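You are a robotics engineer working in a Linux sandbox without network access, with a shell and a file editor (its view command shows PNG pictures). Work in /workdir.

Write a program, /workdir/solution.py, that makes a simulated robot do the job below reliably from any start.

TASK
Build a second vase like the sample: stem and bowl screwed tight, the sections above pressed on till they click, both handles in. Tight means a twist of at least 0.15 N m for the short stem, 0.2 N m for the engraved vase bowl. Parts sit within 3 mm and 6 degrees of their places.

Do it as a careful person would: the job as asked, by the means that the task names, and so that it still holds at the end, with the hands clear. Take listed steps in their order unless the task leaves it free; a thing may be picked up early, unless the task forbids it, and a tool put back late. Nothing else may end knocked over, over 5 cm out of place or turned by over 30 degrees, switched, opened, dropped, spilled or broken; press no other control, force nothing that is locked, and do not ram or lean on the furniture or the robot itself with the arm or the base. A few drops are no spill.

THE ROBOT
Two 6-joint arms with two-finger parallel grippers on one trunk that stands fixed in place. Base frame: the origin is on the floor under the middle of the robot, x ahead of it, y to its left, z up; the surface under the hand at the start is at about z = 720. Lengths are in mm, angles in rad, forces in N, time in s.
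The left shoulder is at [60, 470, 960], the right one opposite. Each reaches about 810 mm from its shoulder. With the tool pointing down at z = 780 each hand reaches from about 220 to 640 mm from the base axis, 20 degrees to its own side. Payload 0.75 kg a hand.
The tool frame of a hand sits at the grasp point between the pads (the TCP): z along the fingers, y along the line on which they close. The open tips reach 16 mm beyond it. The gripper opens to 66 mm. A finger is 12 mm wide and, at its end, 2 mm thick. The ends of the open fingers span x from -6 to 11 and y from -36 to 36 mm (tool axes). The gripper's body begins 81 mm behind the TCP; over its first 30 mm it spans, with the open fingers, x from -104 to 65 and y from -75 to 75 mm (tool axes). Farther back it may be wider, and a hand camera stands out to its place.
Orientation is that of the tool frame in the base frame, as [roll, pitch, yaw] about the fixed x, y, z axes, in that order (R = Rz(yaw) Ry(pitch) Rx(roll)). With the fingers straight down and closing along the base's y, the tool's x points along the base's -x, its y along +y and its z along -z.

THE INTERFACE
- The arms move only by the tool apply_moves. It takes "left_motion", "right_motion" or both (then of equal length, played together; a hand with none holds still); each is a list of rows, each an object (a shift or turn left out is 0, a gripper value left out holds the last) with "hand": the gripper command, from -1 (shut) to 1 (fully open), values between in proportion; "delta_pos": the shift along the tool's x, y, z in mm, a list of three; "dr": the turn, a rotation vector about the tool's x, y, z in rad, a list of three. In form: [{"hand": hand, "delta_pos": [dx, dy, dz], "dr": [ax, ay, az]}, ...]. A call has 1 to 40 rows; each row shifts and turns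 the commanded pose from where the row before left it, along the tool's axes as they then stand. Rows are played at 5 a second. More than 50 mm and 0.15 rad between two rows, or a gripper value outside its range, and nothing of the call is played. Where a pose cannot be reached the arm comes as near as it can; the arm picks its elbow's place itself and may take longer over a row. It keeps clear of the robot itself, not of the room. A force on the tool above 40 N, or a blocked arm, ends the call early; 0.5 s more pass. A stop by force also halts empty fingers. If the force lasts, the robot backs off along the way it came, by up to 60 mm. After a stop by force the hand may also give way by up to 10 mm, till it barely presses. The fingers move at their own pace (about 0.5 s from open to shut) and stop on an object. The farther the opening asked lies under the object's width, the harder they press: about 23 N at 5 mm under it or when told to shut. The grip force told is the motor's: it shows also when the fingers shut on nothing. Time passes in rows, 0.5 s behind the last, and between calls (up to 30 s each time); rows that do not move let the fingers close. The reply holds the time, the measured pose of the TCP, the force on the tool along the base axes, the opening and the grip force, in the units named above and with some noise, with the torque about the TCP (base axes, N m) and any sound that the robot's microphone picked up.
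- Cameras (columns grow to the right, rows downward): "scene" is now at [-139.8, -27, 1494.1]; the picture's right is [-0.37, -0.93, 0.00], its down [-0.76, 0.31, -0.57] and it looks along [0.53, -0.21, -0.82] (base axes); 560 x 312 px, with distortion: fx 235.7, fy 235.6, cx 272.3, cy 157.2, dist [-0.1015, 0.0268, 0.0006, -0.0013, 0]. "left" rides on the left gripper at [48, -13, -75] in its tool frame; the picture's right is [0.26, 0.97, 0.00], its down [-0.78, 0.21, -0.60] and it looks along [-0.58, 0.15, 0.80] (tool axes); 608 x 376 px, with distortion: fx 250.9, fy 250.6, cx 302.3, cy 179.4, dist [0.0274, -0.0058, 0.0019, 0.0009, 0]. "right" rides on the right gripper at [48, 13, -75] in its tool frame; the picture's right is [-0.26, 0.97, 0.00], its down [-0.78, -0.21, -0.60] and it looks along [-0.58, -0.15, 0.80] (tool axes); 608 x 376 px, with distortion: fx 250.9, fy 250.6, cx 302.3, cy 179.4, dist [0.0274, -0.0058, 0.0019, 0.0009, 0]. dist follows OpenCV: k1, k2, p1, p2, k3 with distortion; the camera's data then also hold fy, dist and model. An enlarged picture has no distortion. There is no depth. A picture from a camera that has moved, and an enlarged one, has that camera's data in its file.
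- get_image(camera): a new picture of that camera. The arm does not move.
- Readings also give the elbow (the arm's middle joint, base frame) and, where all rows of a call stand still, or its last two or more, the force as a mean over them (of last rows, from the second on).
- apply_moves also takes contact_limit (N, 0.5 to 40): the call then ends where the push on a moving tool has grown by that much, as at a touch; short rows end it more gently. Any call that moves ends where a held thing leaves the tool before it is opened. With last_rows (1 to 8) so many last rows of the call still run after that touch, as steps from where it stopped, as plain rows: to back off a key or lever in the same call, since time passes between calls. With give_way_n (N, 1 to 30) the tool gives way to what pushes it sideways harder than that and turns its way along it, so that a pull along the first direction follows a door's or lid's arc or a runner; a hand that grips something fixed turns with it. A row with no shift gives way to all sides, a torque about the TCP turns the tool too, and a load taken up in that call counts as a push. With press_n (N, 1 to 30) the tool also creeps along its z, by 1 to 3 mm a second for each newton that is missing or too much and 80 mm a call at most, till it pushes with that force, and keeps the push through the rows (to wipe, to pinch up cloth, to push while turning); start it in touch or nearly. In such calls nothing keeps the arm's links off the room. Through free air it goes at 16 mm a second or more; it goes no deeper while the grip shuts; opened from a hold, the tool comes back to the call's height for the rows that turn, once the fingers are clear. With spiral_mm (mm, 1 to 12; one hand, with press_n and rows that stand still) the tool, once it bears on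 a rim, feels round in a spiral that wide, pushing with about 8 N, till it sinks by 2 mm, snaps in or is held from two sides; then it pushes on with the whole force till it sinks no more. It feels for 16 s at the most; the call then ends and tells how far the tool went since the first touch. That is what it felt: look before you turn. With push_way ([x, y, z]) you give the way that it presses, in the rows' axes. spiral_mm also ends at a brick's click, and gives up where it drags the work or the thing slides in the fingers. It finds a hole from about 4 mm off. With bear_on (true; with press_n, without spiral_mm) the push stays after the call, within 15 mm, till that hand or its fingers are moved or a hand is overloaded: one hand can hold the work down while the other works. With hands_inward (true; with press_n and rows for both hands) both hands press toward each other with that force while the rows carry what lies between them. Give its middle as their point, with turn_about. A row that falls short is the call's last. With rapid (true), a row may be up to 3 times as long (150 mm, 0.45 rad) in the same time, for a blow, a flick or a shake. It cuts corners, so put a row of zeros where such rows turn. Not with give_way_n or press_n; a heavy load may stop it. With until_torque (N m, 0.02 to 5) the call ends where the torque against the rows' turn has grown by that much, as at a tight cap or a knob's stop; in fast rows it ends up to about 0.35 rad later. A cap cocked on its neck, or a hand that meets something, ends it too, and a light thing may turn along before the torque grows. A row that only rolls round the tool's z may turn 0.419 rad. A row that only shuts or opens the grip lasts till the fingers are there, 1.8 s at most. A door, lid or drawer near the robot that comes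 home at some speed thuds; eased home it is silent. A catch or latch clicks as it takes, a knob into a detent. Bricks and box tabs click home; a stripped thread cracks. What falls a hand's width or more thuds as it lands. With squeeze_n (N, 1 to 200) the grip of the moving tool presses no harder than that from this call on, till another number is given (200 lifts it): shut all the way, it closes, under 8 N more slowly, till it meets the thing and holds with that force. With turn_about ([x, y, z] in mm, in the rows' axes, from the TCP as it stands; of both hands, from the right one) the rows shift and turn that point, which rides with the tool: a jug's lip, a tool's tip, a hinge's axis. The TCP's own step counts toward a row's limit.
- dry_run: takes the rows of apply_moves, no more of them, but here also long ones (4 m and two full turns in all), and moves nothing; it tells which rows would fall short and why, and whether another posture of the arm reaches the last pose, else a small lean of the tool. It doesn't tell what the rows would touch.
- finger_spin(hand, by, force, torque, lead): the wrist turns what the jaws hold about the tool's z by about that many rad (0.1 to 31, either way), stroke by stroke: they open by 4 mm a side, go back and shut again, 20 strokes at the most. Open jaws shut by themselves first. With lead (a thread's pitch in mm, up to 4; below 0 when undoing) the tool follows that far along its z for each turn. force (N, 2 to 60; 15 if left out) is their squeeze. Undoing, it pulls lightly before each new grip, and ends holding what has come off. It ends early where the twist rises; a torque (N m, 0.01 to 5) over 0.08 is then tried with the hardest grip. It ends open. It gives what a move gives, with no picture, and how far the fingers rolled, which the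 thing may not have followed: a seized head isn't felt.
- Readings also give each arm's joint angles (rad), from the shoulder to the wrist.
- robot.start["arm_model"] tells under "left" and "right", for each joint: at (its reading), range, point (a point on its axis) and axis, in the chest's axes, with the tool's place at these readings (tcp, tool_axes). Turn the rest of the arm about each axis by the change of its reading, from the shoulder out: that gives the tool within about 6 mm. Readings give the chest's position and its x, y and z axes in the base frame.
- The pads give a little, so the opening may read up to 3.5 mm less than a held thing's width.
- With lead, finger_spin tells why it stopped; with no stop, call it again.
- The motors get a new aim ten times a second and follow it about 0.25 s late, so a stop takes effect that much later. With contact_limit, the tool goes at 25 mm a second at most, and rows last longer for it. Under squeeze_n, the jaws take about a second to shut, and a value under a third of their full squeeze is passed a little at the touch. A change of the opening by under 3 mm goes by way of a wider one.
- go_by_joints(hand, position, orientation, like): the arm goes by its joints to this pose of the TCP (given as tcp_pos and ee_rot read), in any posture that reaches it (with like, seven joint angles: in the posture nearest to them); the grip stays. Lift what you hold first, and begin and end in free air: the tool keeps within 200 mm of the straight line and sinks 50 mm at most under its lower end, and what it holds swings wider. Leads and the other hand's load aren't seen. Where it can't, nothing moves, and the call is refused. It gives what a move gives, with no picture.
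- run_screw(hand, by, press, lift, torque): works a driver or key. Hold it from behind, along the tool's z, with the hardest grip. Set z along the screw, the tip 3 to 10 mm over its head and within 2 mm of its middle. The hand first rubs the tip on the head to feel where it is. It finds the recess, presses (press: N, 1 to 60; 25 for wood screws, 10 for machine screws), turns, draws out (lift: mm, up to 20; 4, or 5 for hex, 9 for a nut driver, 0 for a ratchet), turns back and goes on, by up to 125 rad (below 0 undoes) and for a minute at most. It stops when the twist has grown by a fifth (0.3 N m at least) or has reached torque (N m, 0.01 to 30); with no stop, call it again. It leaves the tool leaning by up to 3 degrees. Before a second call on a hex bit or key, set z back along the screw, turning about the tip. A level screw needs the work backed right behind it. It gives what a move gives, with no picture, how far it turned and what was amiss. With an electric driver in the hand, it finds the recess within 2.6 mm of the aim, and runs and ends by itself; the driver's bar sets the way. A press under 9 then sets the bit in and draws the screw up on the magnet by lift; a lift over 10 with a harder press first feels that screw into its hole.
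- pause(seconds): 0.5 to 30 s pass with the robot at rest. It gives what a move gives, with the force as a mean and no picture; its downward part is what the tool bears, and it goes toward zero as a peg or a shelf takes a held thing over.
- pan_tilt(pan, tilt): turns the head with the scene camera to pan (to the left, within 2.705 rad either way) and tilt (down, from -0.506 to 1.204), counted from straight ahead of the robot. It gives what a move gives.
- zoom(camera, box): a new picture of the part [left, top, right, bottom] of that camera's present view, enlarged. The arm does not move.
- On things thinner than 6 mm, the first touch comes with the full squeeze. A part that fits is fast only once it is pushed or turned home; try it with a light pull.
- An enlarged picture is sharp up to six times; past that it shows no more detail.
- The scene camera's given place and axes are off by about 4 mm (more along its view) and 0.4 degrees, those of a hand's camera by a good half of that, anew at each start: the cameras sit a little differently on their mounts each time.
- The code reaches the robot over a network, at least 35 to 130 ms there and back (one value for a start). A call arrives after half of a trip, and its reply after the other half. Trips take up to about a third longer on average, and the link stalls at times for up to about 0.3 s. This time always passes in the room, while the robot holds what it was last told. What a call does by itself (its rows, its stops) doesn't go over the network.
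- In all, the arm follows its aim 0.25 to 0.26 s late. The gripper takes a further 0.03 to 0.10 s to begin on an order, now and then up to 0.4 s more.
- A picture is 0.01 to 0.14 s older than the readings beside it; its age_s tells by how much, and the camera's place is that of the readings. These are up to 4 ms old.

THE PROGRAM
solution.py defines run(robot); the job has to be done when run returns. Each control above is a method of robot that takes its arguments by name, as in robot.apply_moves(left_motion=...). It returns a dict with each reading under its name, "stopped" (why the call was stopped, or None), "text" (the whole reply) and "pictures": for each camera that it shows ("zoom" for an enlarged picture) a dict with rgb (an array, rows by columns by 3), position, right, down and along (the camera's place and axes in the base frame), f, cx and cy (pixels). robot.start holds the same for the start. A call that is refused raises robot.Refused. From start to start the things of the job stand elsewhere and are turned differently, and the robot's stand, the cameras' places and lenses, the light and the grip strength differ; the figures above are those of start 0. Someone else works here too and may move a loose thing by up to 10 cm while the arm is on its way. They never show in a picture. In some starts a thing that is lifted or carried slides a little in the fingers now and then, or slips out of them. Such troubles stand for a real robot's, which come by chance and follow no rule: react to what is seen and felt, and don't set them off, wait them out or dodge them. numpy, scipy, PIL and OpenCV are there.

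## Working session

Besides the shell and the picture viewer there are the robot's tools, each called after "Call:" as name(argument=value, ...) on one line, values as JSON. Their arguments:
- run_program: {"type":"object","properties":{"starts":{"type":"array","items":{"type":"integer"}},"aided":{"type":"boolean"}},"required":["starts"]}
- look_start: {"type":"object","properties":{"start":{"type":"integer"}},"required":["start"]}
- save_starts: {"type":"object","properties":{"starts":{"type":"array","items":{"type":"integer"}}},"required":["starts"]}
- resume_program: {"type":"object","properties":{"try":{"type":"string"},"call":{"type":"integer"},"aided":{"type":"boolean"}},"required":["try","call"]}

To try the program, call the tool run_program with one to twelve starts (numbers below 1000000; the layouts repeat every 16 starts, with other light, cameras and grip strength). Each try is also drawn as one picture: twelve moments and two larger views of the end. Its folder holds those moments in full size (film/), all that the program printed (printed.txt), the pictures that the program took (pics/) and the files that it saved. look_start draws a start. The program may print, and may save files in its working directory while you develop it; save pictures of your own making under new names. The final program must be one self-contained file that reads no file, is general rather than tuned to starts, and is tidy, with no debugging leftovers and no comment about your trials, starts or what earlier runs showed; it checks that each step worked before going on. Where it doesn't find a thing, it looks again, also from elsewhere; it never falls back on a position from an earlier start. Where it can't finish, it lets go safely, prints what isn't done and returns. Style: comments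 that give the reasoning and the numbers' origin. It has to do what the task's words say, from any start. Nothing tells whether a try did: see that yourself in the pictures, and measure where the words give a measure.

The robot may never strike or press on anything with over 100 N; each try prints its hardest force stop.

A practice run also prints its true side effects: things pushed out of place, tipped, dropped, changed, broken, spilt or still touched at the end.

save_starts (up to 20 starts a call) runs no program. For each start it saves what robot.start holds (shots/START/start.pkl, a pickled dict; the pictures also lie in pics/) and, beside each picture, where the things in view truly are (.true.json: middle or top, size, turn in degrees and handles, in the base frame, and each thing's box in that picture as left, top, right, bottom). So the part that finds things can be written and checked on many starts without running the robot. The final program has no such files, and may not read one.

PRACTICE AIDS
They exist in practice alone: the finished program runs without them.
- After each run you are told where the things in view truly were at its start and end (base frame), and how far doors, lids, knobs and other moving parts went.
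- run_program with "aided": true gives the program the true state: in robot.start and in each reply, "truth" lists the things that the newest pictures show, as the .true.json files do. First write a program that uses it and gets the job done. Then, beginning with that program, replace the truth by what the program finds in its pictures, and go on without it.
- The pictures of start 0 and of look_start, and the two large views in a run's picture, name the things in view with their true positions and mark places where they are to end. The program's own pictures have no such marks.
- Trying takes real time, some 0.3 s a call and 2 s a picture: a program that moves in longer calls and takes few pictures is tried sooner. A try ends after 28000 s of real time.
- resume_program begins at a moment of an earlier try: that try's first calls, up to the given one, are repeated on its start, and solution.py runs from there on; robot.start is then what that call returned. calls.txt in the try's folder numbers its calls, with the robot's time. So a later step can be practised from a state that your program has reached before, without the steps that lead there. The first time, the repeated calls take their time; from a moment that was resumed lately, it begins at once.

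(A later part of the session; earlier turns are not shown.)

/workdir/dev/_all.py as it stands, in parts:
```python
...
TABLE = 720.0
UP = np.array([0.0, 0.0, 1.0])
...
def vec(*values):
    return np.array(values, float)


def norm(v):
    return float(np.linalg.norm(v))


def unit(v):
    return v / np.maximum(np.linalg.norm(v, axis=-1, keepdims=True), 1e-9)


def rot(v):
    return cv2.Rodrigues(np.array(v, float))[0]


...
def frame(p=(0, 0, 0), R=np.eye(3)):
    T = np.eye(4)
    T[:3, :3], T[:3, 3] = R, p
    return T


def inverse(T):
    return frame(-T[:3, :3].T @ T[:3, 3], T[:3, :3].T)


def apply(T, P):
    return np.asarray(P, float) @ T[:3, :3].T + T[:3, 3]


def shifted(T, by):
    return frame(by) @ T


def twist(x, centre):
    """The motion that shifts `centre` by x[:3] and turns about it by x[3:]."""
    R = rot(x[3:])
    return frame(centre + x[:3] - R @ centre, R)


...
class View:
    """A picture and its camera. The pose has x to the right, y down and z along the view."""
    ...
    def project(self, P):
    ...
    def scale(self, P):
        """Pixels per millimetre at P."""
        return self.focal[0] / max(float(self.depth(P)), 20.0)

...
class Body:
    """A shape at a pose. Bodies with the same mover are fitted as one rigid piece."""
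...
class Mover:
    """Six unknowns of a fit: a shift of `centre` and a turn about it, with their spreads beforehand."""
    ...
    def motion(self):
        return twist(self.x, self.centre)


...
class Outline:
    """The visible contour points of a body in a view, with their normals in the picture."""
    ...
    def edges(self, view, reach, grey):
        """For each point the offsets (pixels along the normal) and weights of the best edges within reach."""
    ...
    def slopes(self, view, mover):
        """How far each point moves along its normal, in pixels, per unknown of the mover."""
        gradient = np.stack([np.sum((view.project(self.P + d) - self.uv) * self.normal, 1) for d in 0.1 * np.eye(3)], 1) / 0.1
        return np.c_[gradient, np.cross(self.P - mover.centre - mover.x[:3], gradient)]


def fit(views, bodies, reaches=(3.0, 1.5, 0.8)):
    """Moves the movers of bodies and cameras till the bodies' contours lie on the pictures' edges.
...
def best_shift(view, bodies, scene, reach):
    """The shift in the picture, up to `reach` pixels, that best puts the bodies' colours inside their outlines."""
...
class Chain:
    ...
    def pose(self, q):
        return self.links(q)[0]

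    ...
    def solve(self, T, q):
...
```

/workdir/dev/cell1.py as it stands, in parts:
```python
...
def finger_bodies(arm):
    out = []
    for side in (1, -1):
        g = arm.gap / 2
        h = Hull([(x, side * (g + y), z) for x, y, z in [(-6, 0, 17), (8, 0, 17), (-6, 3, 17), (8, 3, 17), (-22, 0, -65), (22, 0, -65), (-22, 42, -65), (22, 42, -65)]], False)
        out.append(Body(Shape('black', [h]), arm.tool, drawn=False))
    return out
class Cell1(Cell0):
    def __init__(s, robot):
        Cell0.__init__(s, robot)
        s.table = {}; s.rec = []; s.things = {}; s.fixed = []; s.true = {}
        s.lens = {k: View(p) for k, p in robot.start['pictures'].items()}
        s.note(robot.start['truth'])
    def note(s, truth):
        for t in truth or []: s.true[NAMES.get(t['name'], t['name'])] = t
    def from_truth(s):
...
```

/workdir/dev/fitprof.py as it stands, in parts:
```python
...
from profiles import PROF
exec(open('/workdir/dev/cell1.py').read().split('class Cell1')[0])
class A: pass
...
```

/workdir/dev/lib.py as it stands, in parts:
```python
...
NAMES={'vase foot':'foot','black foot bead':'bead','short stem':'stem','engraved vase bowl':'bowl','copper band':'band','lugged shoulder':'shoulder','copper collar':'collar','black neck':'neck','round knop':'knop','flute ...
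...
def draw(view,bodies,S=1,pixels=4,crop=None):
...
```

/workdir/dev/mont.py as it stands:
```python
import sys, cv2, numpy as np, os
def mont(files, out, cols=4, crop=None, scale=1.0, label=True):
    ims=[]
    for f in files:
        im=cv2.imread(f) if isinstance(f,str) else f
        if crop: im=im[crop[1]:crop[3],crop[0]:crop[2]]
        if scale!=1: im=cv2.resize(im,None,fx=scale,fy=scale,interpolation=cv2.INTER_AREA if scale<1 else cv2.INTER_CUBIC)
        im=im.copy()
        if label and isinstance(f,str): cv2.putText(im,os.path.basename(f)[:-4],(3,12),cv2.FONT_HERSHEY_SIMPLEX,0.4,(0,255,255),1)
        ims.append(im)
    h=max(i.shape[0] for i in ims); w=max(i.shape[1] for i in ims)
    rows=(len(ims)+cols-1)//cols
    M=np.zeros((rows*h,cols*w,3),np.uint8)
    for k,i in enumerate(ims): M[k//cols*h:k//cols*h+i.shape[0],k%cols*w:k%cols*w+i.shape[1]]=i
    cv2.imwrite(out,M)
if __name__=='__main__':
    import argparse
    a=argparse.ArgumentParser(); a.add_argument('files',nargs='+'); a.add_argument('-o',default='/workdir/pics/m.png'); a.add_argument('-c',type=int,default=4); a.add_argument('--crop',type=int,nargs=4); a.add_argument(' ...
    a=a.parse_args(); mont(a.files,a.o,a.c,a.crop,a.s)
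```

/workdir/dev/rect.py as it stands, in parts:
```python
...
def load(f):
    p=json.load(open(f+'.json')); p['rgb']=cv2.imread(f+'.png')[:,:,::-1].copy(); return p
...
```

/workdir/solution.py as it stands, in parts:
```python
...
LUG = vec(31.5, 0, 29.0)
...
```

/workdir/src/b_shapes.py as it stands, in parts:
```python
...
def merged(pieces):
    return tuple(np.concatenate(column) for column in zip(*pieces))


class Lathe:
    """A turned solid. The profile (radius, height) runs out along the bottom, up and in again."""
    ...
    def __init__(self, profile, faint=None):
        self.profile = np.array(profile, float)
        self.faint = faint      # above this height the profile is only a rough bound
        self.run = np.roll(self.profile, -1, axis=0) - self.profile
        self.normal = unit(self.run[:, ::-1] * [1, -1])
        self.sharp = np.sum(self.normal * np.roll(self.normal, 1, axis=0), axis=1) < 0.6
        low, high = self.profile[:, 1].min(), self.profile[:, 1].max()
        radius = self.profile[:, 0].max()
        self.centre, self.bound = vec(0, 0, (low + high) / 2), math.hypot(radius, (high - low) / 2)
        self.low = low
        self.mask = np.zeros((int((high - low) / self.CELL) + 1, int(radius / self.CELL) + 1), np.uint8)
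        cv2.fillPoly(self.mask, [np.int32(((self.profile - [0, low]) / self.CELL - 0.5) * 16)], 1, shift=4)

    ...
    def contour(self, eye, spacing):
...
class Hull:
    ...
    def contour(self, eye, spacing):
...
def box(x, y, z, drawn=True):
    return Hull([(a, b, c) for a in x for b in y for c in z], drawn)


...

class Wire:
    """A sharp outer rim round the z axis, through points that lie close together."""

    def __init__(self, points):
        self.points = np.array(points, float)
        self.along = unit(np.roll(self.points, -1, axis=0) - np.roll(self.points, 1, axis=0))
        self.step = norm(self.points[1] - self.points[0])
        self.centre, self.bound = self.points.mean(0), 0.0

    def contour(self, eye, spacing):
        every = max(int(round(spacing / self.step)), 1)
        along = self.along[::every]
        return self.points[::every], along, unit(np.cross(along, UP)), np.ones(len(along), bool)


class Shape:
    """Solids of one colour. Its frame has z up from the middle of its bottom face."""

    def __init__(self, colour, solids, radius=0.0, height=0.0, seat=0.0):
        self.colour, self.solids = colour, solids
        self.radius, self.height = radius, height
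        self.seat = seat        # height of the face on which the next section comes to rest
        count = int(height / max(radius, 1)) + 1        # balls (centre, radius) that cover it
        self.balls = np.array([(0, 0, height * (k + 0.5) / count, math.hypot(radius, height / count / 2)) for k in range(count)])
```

View /workdir/pics/m.png

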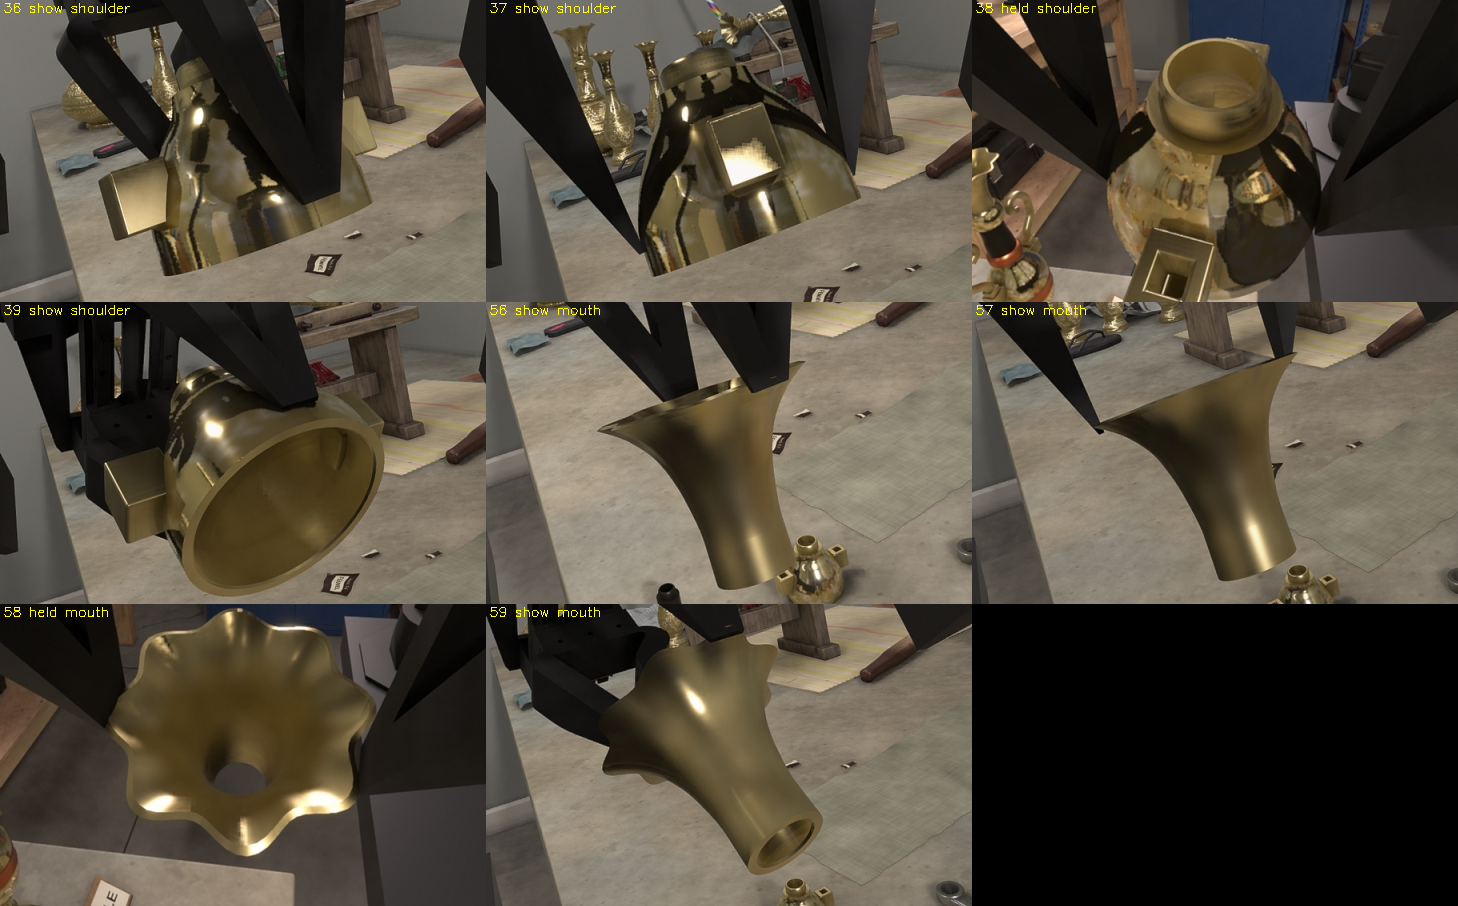

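```bash
cd /workdir; cat > src/c_parts.py <<'EOF'


# ---------------------------------------------------------------- the kit
# Profiles (radius, height in mm) were fitted to enlarged pictures of each part, to about 0.15 mm.
# The seat heights add up to the sample's 288 mm.

def turned(colour, seat, *profile, more=(), faint=None):
    profile = np.reshape(profile, (-1, 2))
    return Shape(colour, [Lathe(profile, faint), *more], profile[:, 0].max(), profile[:, 1].max(), seat)


def fluted_rim(mean=26.0, first=2.6, second=0.0, height=44.6):
    angle = np.linspace(0, 2 * math.pi, 240, endpoint=False)
    radius = mean + first * np.cos(8 * angle) + second * np.cos(16 * angle)
    return Wire(np.c_[radius * np.cos(angle), radius * np.sin(angle), np.full(240, height)])


def lugs(inner=22.0, outer=38.0, half=6.5, low=12.0, top=28.0):
    return [box((side * inner, side * outer), (-half, half), (low, top)) for side in (1, -1)]


SHAPES = {
    'foot': turned('brass', 22.0, 0, 0, 32.9, 0, 33.1, 4, 26.7, 8.4, 20.3, 13, 16.6, 16.2, 14.3, 18.6, 13, 22.05,
                   3.67, 22.05, 3.67, 42.3, 3.1, 43.1, 0, 43.1),
    'bead': turned('black', 10.0, 4.44, 0, 15.3, 0, 17.7, 1.55, 18.5, 5, 17.7, 8.45, 15.3, 10, 4.44, 10),
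    'stem': turned('brass', 30.0, 4.9, 0, 11.9, 0, 11.9, 3, 9.4, 6, 10.15, 7.35, 13.55, 11.15, 14.3, 14.9, 13.5, 18.9,
                   10.15, 22.6, 9.4, 24, 11.9, 26.9, 11.9, 29.95, 4.74, 29.95, 4.74, 38.6, 3.9, 39.9, 0, 39.9, 0, 12, 4, 12),
    'bowl': turned('brass', 50.0, 5.3, 0, 12.95, 0, 12.85, 6.1, 14.1, 9.85, 17.3, 15.4, 21.4, 21.3, 25.1, 28.7, 27.85, 37.1,
                   28.9, 42.3, 28.9, 50.1, 26.45, 50.1, 26.45, 55, 25.3, 56.1, 24.6, 56.1, 24.45, 50.7, 25, 45, 22.5, 29,
                   14.3, 20, 13, 14, 0, 14, 0, 10, 5, 10),
    'band': turned('copper', 16.0, 27.25, 0, 29.25, 0, 29.95, 1.6, 29.8, 3.8, 29.8, 12.3, 29.95, 14.2, 29.3, 16.05,
                   25.55, 16.05, 25.55, 21, 24.35, 22.05, 23.7, 22.05, 23.7, 15.1, 27.25, 12),
    'shoulder': turned('brass', 43.0, 26.5, 0, 29.15, 0, 29.15, 9, 28.6, 13.35, 25.45, 22.1, 20.7, 30.2, 15.75, 37.4, 14.05, 41.6,
                       13.6, 43.2, 10.55, 43.2, 10.55, 49, 9.6, 50.2, 8.75, 50.2, 8.7, 42.4, 12.8, 35.8, 23, 22, 26.5, 8,
                       more=lugs()),
    'collar': turned('copper', 14.0, 11.3, 0, 13.9, 0, 15.6, 2.1, 15.95, 3.5, 16, 10.3, 15.35, 11.7, 13.05, 14.05,
                     9.5, 14.05, 9.5, 20, 8.55, 21.05, 7.7, 21.05, 7.7, 13.2, 11.3, 11.9),
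    'neck': turned('black', 36.0, 10.3, 0, 12.9, 0, 12.35, 11.7, 11.45, 18, 10.9, 25.9, 10.9, 35.9, 8.2, 35.9, 8.2, 41.5,
                   7.1, 42.85, 6.35, 42.85, 6.35, 34.8, 7.7, 31.6, 10.3, 7),
    'knop': turned('brass', 22.0, 8.95, 0, 11.35, 0, 13.95, 3.35, 15.6, 8.9, 15.75, 12.2, 14.95, 16.1, 13.45, 19.5, 10.55, 22,
                   7.1, 22, 7.1, 27.6, 6.15, 28.9, 5.3, 28.9, 5.3, 21, 11, 16, 8.95, 7),
    'mouth': turned('brass', 45.0, 7.4, 0, 10.25, 0, 10.25, 11.1, 11.35, 19.1, 13.3, 26.9, 15.7, 32.55, 19.5, 38.5, 23, 44,
                    22, 44, 14.5, 33, 8.5, 18.2, 7.3, 7.1, more=[fluted_rim()], faint=34),
}
ORDER = list(SHAPES)
EOF
sed -i 's/axis=1) < 0.6$/axis=1) < 0.8/' src/b_shapes.py; grep -n "self.sharp =" src/b_shapes.py
cat > dev/pfit.py <<'EOF'
from lib import *
from scipy.spatial import cKDTree
exec(open('/workdir/dev/cell1.py').read().split('class Cell1')[0])
class A: pass
def fingers(r,h):
    a=A(); a.gap=r['gaps'][h]; a.tool=r['tools'][h]; return finger_bodies(a)
def raw(v,sh,T,spacing):
    eye=apply(inverse(T),v.eye); P,al,out,rim=merged([s.contour(eye,spacing) for s in sh.solids])
    return apply(T,P)
def pfit(make,p0,sd,items,rounds=(1.5,1,0.7,0.5,0.4,0.4),pose_sd=(3,0.03),pix=4):
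    """make(params, k) -> Shape; items: [view, pose, occluders]"""
    p0=np.array(p0,float); p=p0.copy(); n=len(p); N=n+6*len(items); acc=np.zeros(N)
    for reach in rounds:
        rows=[]
        for k,(v,T,occ) in enumerate(items):
            sh=make(p,k); b=Body(sh,T); o=Outline(v,b,[b]+occ,pix)
            if len(o.P)==0: continue
            px=max(reach*o.scale,2.5); place,w=o.edges(v,px,v.grey)
            S=o.slopes(v,Mover(T[:3,3],1,1)); J=np.zeros((len(S),N)); J[:,n+6*k:n+6*k+6]=S
            for j in range(n):
                h=min(0.1*sd[j],0.05); d=[]
                for s in (1,-1):
                    q=p.copy(); q[j]+=s*h; Q=raw(v,make(q,k),T,0.08); i=cKDTree(Q).query(o.P)[1]
                    d.append(((v.project(Q[i])-o.uv)*o.normal).sum(1))
                J[:,j]=np.clip((d[0]-d[1])/(2*h),-60*o.scale,60*o.scale)
            one=np.ones(len(J)); rows.append((J,place,w,one*px,one*math.hypot(0.35,0.06*o.scale),one*0.3,one*k))
        J,place,w,px,noise,share,own=merged(rows)
        prior=np.diag(np.r_[np.array(sd,float)**-2,np.tile([pose_sd[0]**-2]*3+[pose_sd[1]**-2]*3,len(items))])
        step=np.zeros(N)
        for nar in (0.6,0.45,0.35,0.25,0.2,0.15,0.15):
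            sg=np.maximum(px*nar,1.3*noise); pull=w*np.exp(-0.5*((place-(J@step)[:,None])/sg[:,None])**2); tot=pull.sum(1)
            tr=share*tot/(tot+0.1)/np.maximum(0.5*sg,noise)**2; aim=(pull*place).sum(1)/np.maximum(tot,1e-9)
            H=J.T@(J*tr[:,None])+prior; step=np.linalg.solve(H,J.T@(tr*aim)-prior@acc)
        p+=step[:n]; acc+=step
        for k,it in enumerate(items): it[1]=twist(step[n+6*k:n+6*k+6],it[1][:3,3])@it[1]
    found=(w*(np.abs(place-(J@step)[:,None])<2*noise[:,None]+0.3)).max(1)>0.12
    print('found',[round(float(found[own==k].mean()),2) for k in range(len(items)) if (own==k).any()])
    print('p ',p.round(2)); print('sd',np.sqrt(np.diag(np.linalg.inv(H)))[:n].round(2))
    return p
def items_of(R,name,sh,dz=0,yaws=(0,)):
    items=[]
    for r in R:
        if not r['tag'].endswith(' '+name): continue
        v=View(r['pic'],r['pose'],r['table'])
        if r['tag'].startswith('locate'):
            t=[t for t in r['truth'] if NAMES.get(t['name'])==name][0]; T0=frame([*t['centre'][:2],TABLE],rot(UP*math.radians(t['yaw'])))
        else: T0=r['tools']['left']@r['held']@frame([0,0,dz])
        occ=fingers(r,'left'); best=None
        for yaw in yaws:
            T=T0@frame(R=rot(UP*yaw)); b=Body(sh,T); mid=apply(T,[0,0,sh.height/2])
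            s,sc=best_shift(v,[b],[b]+occ,6*v.scale(mid)); T=shifted(T,v.pose[:3,:2]@s/v.scale(mid))
            m=Mover(apply(T,[0,0,sh.height/2]),2.5,(0.03,0.03,0.1)); q=fit([(v,None)],[Body(sh,T,m)]+occ,(3,2,1.5,1,1))
            if best is None or q[0][1]>best[0]: best=(q[0][1],m.motion@T,yaw)
        print(r['tag'],round(best[0],2),best[2]); items.append([v,best[1],occ])
    return items
def sheet(make,p,items,cols=5,half=180,S=1):
    Z=[]
    for k,(v,T,occ) in enumerate(items):
        sh=make(p,k); Z.append(draw(v,[Body(sh,T)]+occ,S,7,(apply(T,[0,0,sh.height/2]),half))[::-1,::-1])
    mont(Z,'/workdir/pics/m.png',cols)
EOF
cat > dev/t10.py <<'EOF'
from pfit import *
R=pickle.load(open('/workdir/runs/013_start12/rec.pkl','rb'))
L=SHAPES['mouth'].solids[0]
def make(p,k): return Shape('brass',[L,fluted_rim(*p)],23,44)
p=[25.2,2.0,0.3,44.8]
items=items_of(R,'mouth',make(p,0),-5.3,(0,0.2,0.39,0.59))
p=pfit(make,p,[1,1,0.5,0.5],items,(2,1.5,1,1,0.7,0.5,0.5))
sheet(make,p,items)
EOF
cd dev; time python3 t10.py
```

```text
21:        self.sharp = np.sum(self.normal * np.roll(self.normal, 1, axis=0), axis=1) < 0.8
locate mouth 0.74 0.2
show mouth 0.98 0.59
show mouth 0.97 0.2
held mouth 0.72 0.2
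show mouth 0.79 0.2
found [0.94, 0.91, 0.9, 0.88, 0.87]
p  [26.6   2.19  0.01 44.47]
sd [0.04 0.01 0.01 0.07]
real	0m2.438s
user	0m3.169s
sys	0m0.181s
```

View /workdir/pics/m.png

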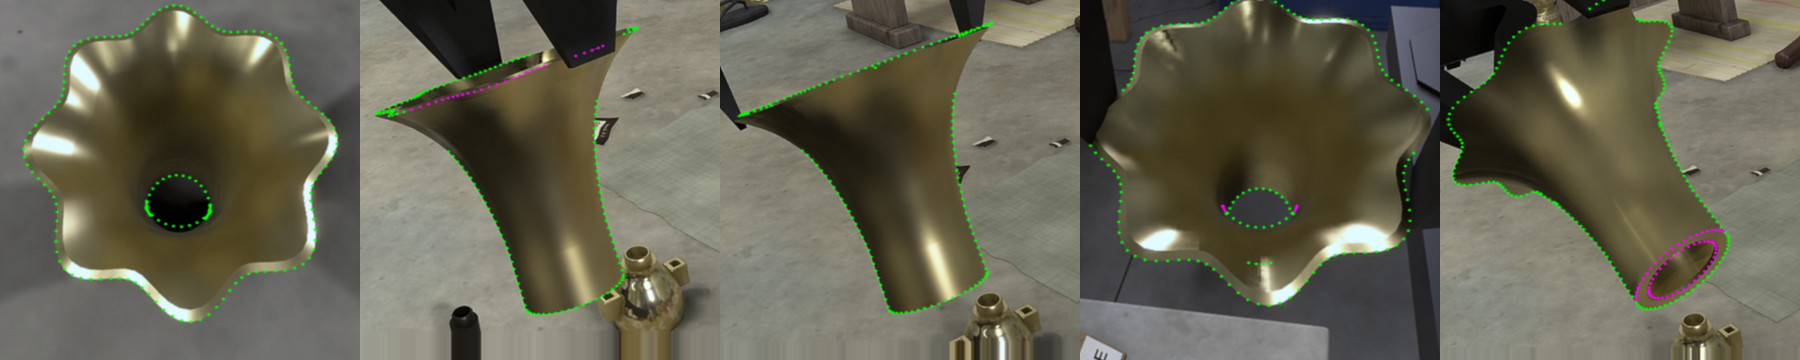

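```bash
cd /workdir/dev; cat > t10.py <<'EOF'
from pfit import *
R=pickle.load(open('/workdir/runs/013_start12/rec.pkl','rb'))
L=SHAPES['mouth'].solids[0]
def make(p,k): return Shape('brass',[L,fluted_rim(*p)],23,44)
p=[26.6,2.2,0.0,44.5]
items=items_of(R,'mouth',make(p,0),-5.3,(0,0.1,0.2,0.3,0.39,0.5,0.59,0.7))
p=pfit(make,p,[1,1,0.5,0.5],items,(3,3,2,2,1.5,1,1,0.7,0.5,0.5),pose_sd=(4,0.08))
for v,T,o in items: print(T[:3,3],T[:3,2])
sheet(make,p,[items[0],items[3]],2,400,2)
EOF
time python3 t10.py
```

```text
locate mouth 0.94 0
show mouth 0.96 0.7
show mouth 0.98 0.5
held mouth 0.85 0.2
show mouth 0.93 0.59
found [0.94, 0.91, 0.96, 0.86, 0.87]
p  [26.58  2.19  0.01 44.4 ]
sd [0.04 0.01 0.01 0.07]
[308.63 370.36 721.92] [-0.01 -0.    1.  ]
[ 268.03  -13.59 1073.98] [-0.03  0.31  0.95]
[ 271.31  -16.75 1084.22] [-0.05  0.36  0.93]
[ 273.72  -10.92 1082.78] [-0.06  0.36  0.93]
[ 272.37  -38.83 1103.1 ] [-0.12  0.83  0.55]
real	0m3.644s
user	0m4.813s
sys	0m0.188s
```

View /workdir/pics/m.png

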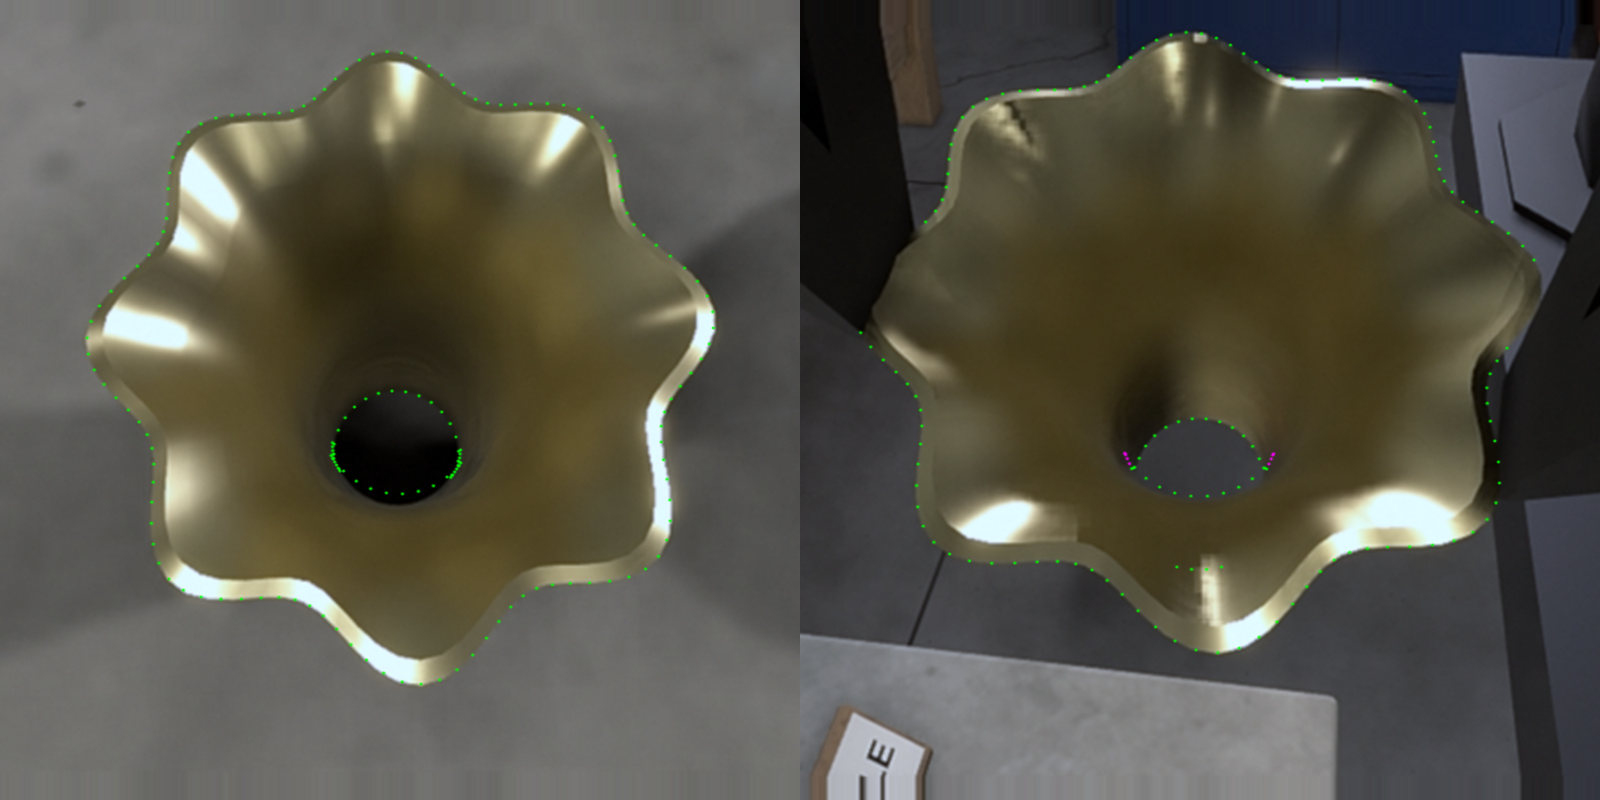

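```bash
cd /workdir; python3 - <<'EOF'
import re
s=open('src/c_parts.py').read()
s=s.replace('''def fluted_rim(mean=26.0, first=2.6, second=0.0, height=44.6):
    angle = np.linspace(0, 2 * math.pi, 240, endpoint=False)
    radius = mean + first * np.cos(8 * angle) + second * np.cos(16 * angle)
    return Wire(np.c_[radius * np.cos(angle), radius * np.sin(angle), np.full(240, height)])
''','''def fluted_rim():
    angle = np.linspace(0, 2 * math.pi, 240, endpoint=False)
    radius = 26.6 + 2.2 * np.cos(8 * angle)
    return Wire(np.c_[radius * np.cos(angle), radius * np.sin(angle), np.full(240, 44.4)])
''')
open('src/c_parts.py','w').write(s)
EOF
cd dev; cat > t11.py <<'EOF'
from pfit import *
R=pickle.load(open('/workdir/runs/013_start12/rec.pkl','rb'))
Z=[]
for r in R:
    if r['tag'] in('locate shoulder','held shoulder'):
        Z.append(cv2.resize(np.ascontiguousarray(r['pic']['rgb'][::-1,::-1,::-1]),None,fx=1.5,fy=1.5,interpolation=cv2.INTER_CUBIC))
import glob
for f in sorted(glob.glob('/workdir/runs/004_start0/pics/*zoom.png'))[:2]:
    Z.append(cv2.resize(cv2.imread(f)[::-1,::-1].copy(),None,fx=1.5,fy=1.5,interpolation=cv2.INTER_CUBIC))
mont(Z,'/workdir/pics/m.png',2)
EOF
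python3 t11.py
```

```text
(no output)
```

View /workdir/pics/m.png

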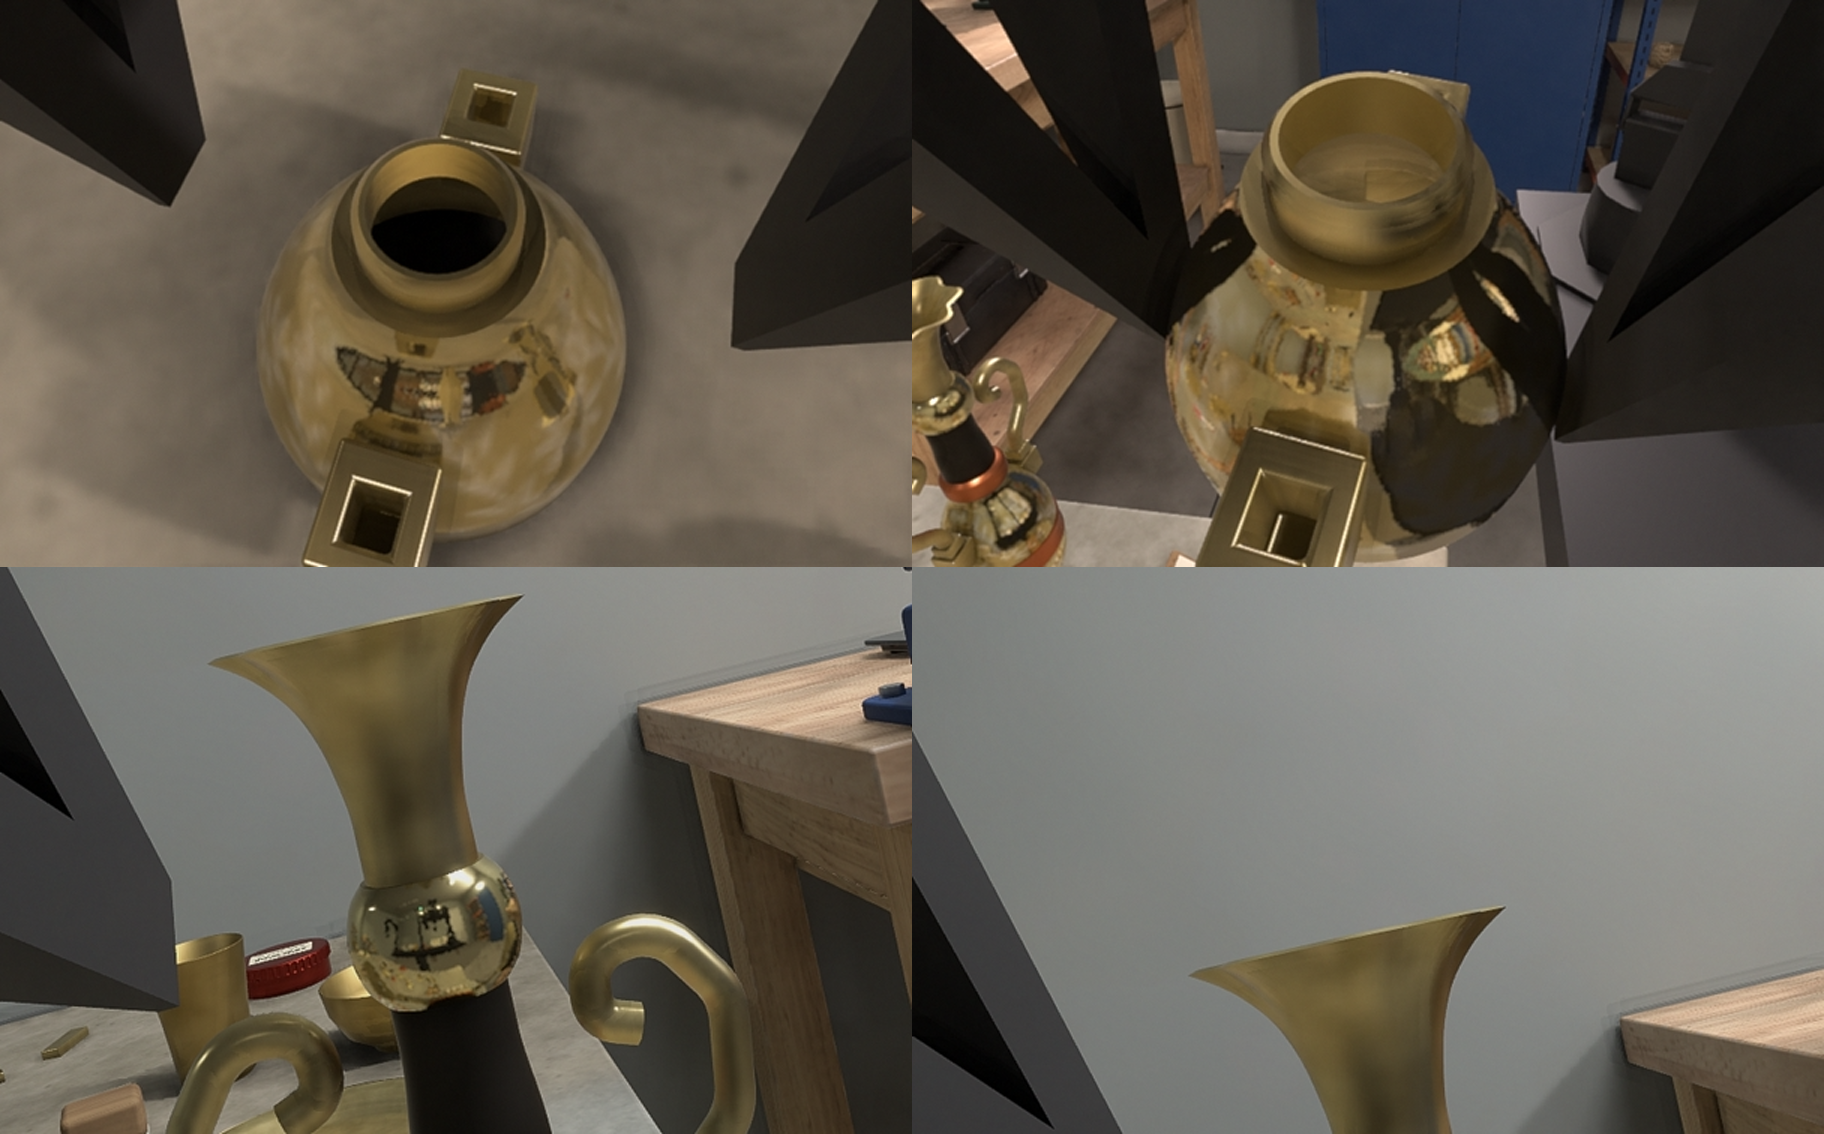

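```bash
cd /workdir; python3 - <<'EOF'
s=open('src/b_shapes.py').read()
old=s[s.index('class Wire:'):s.index('class Shape:')]
new='''class Wire:
    """A closed level line through points that lie close together: an outer rim, or a crease on a top face."""

    def __init__(self, points, rim=True):
        self.points, self.rim = np.array(points, float), rim
        self.along = unit(np.roll(self.points, -1, axis=0) - np.roll(self.points, 1, axis=0))
        self.step = norm(self.points[1] - self.points[0])
        self.centre, self.bound = self.points.mean(0), 0.0

    def contour(self, eye, spacing):
        every = max(int(round(spacing / self.step)), 1)
        along = self.along[::every]
        out = unit(np.cross(along, UP)) if self.rim else np.broadcast_to(UP, along.shape)
        return self.points[::every], along, out, np.full(len(along), self.rim)


def square(x, half, z):
    corners = vec(x, 0, z) + half * vec((1, 1, 0), (-1, 1, 0), (-1, -1, 0), (1, -1, 0), (1, 1, 0))
    return Wire(np.concatenate([np.linspace(a, b, 26)[3:-3] for a, b in zip(corners, corners[1:])]), rim=False)


'''
s=s.replace(old,new)
s=s.replace("self.along = unit(np.roll(self.points, -1, axis=0) - np.roll(self.points, 1, axis=0))","self.along = unit(np.roll(self.points, -1, axis=0) - np.roll(self.points, 1, axis=0))")
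open('src/b_shapes.py','w').write(s)
EOF
cd dev; cat > t12.py <<'EOF'
from pfit import *
R=pickle.load(open('/workdir/runs/013_start12/rec.pkl','rb'))
L=SHAPES['shoulder'].solids[0]
def sq(x,half,z):
    c=vec(x,0,z)+half*vec((1,1,0),(-1,1,0),(-1,-1,0),(1,-1,0),(1,1,0))
    w=Wire(np.concatenate([np.linspace(a,b,60)[4:-4] for a,b in zip(c,c[1:])]),False)
    w.along=np.concatenate([np.tile(unit(b-a),(52,1)) for a,b in zip(c,c[1:])]); return w
def make(p,k):
    return Shape('brass',[L]+lugs(*p[:5])+[sq(s*p[5],p[6],p[4]) for s in (1,-1)],29,50)
p=[24,38,6,12,28,31.5,3.7]
items=items_of(R,'shoulder',make(p,0),-3,(-0.1,0,0.1))
p=pfit(make,p,[1.5,1,1,1,1,1,0.5],items,(2,2,1.5,1,1,0.7,0.5,0.5),pose_sd=(4,0.08),pix=3)
for v,T,o in items: print(T[:3,3],T[:3,2])
Z=[draw(v,[Body(make(p,0),T)]+occ,1,4)[::-1,::-1] for v,T,occ in items]; mont(Z,'/workdir/pics/m.png',3)
EOF
time python3 t12.py
```

```text
locate shoulder 0.86 0
show shoulder 0.94 -0.1
show shoulder 0.89 0
held shoulder 0.85 0
show shoulder 0.91 -0.1
found [0.87, 0.89, 0.87, 0.84, 0.94]
p  [23.83 37.87  6.6  12.12 27.95 31.17  3.42]
sd [0.03 0.03 0.01 0.03 0.03 0.03 0.02]
[458.92 444.05 719.37] [-0. -0.  1.]
[ 271.16    2.83 1108.23] [-0.04  0.33  0.94]
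[ 271.63    6.4  1116.21] [-0.06  0.33  0.94]
[ 272.25    5.01 1115.53] [-0.07  0.35  0.93]
[ 272.43   -3.92 1121.53] [-0.13  0.83  0.54]
real	0m6.778s
user	0m7.698s
sys	0m0.179s
```

View /workdir/pics/m.png

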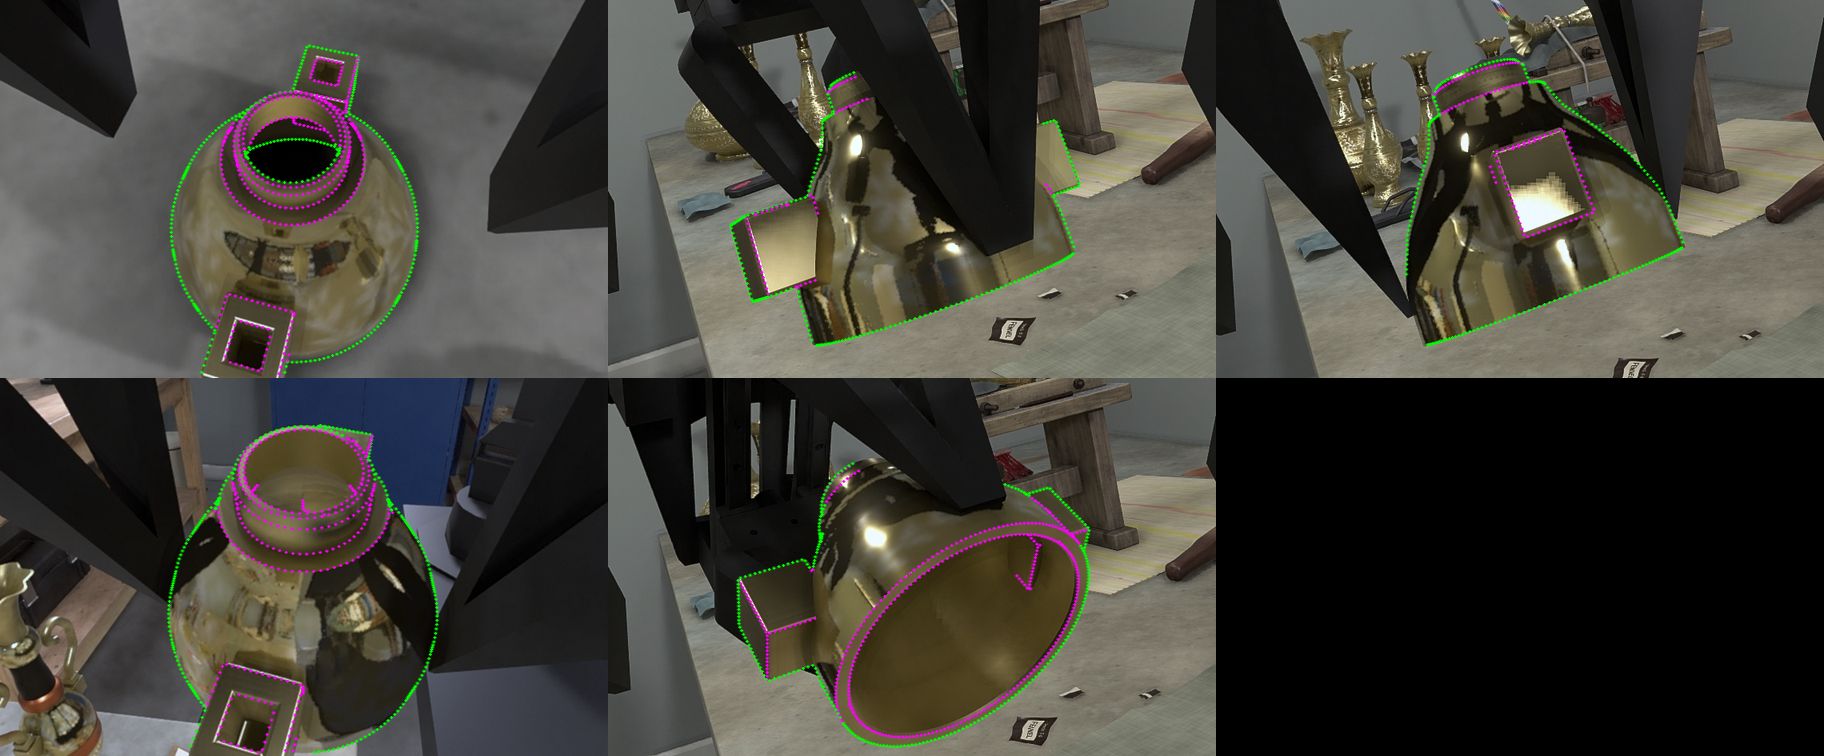

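```bash
cd /workdir; python3 - <<'EOF'
s=open('src/b_shapes.py').read()
old=s[s.index('class Wire:'):s.index('class Shape:')]
new='''class Wire:
    """A closed level line through points that lie close together: an outer rim, or a crease on a top face."""

    def __init__(self, points, along, rim):
        self.points, self.along, self.rim = points, unit(along), rim
        self.step = norm(points[1] - points[0])
        self.centre, self.bound = points.mean(0), 0.0

    def contour(self, eye, spacing):
        every = max(int(round(spacing / self.step)), 1)
        along = self.along[::every]
        out = unit(np.cross(along, UP)) if self.rim else np.broadcast_to(UP, along.shape)
        return self.points[::every], along, out, np.full(len(along), self.rim)


def square(x, half, z):
    corners = vec(x, 0, z) + half * vec((1, 1, 0), (-1, 1, 0), (-1, -1, 0), (1, -1, 0), (1, 1, 0))
    points = np.concatenate([np.linspace(a, b, 25)[2:-2] for a, b in zip(corners, corners[1:])])
    return Wire(points, np.repeat(np.diff(corners, axis=0), 21, axis=0), False)


'''
s=s.replace(old,new); open('src/b_shapes.py','w').write(s)
s=open('src/c_parts.py').read()
s=s.replace('''    return Wire(np.c_[radius * np.cos(angle), radius * np.sin(angle), np.full(240, 44.4)])
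''','''    points = np.c_[radius * np.cos(angle), radius * np.sin(angle), np.full(240, 44.4)]
    return Wire(points, np.roll(points, -1, axis=0) - np.roll(points, 1, axis=0), True)
''')
old=s[s.index('def lugs('):s.index('SHAPES = {')]
s=s.replace(old,'''LUG = vec(31, 0, 28)        # the mouth of a handle's socket on the shoulder
LUGS = [solid for x in (LUG[0], -LUG[0]) for solid in (box((x - 7, x + 7), (-6.6, 6.6), (12, 28)), square(x, 3.45, 28))]

''').replace('more=lugs()','more=LUGS')
open('src/c_parts.py','w').write(s)
EOF
cd dev; cat > t13.py <<'EOF'
from pfit import *
R=pickle.load(open('/workdir/runs/013_start12/rec.pkl','rb'))
Z=[]
for i,r in enumerate(R):
    if r['tag'] in('finger','own'):
        v=View(r['pic'],r['pose'],r['table']); T=r['tools']['left']; g=r['gaps']['left']/2
        im=np.clip(255*(v.rgb/255)**0.6,0,255).astype(np.uint8)[:,:,::-1].copy()
        for s in (1,-1):
            for P in ([0,s*g,0],[0,s*g,16],[0,s*g,-20],[0,s*g,-40],[0,s*g,-60]):
                cv2.circle(im,tuple(int(x) for x in v.project(apply(T,P))*16),30,(0,0,255) if s>0 else (255,0,0),-1,cv2.LINE_AA,4)
        im=im[::-1,::-1].copy(); cv2.putText(im,'%d %.0f'%(i,2*g),(3,12),0,0.45,(0,255,255),1)
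        if r['tag']=='finger' or len(Z) in (1,5): Z.append(im)
mont(Z,'/workdir/pics/m.png',3)
EOF
python3 t13.py
```

```text
(no output)
```

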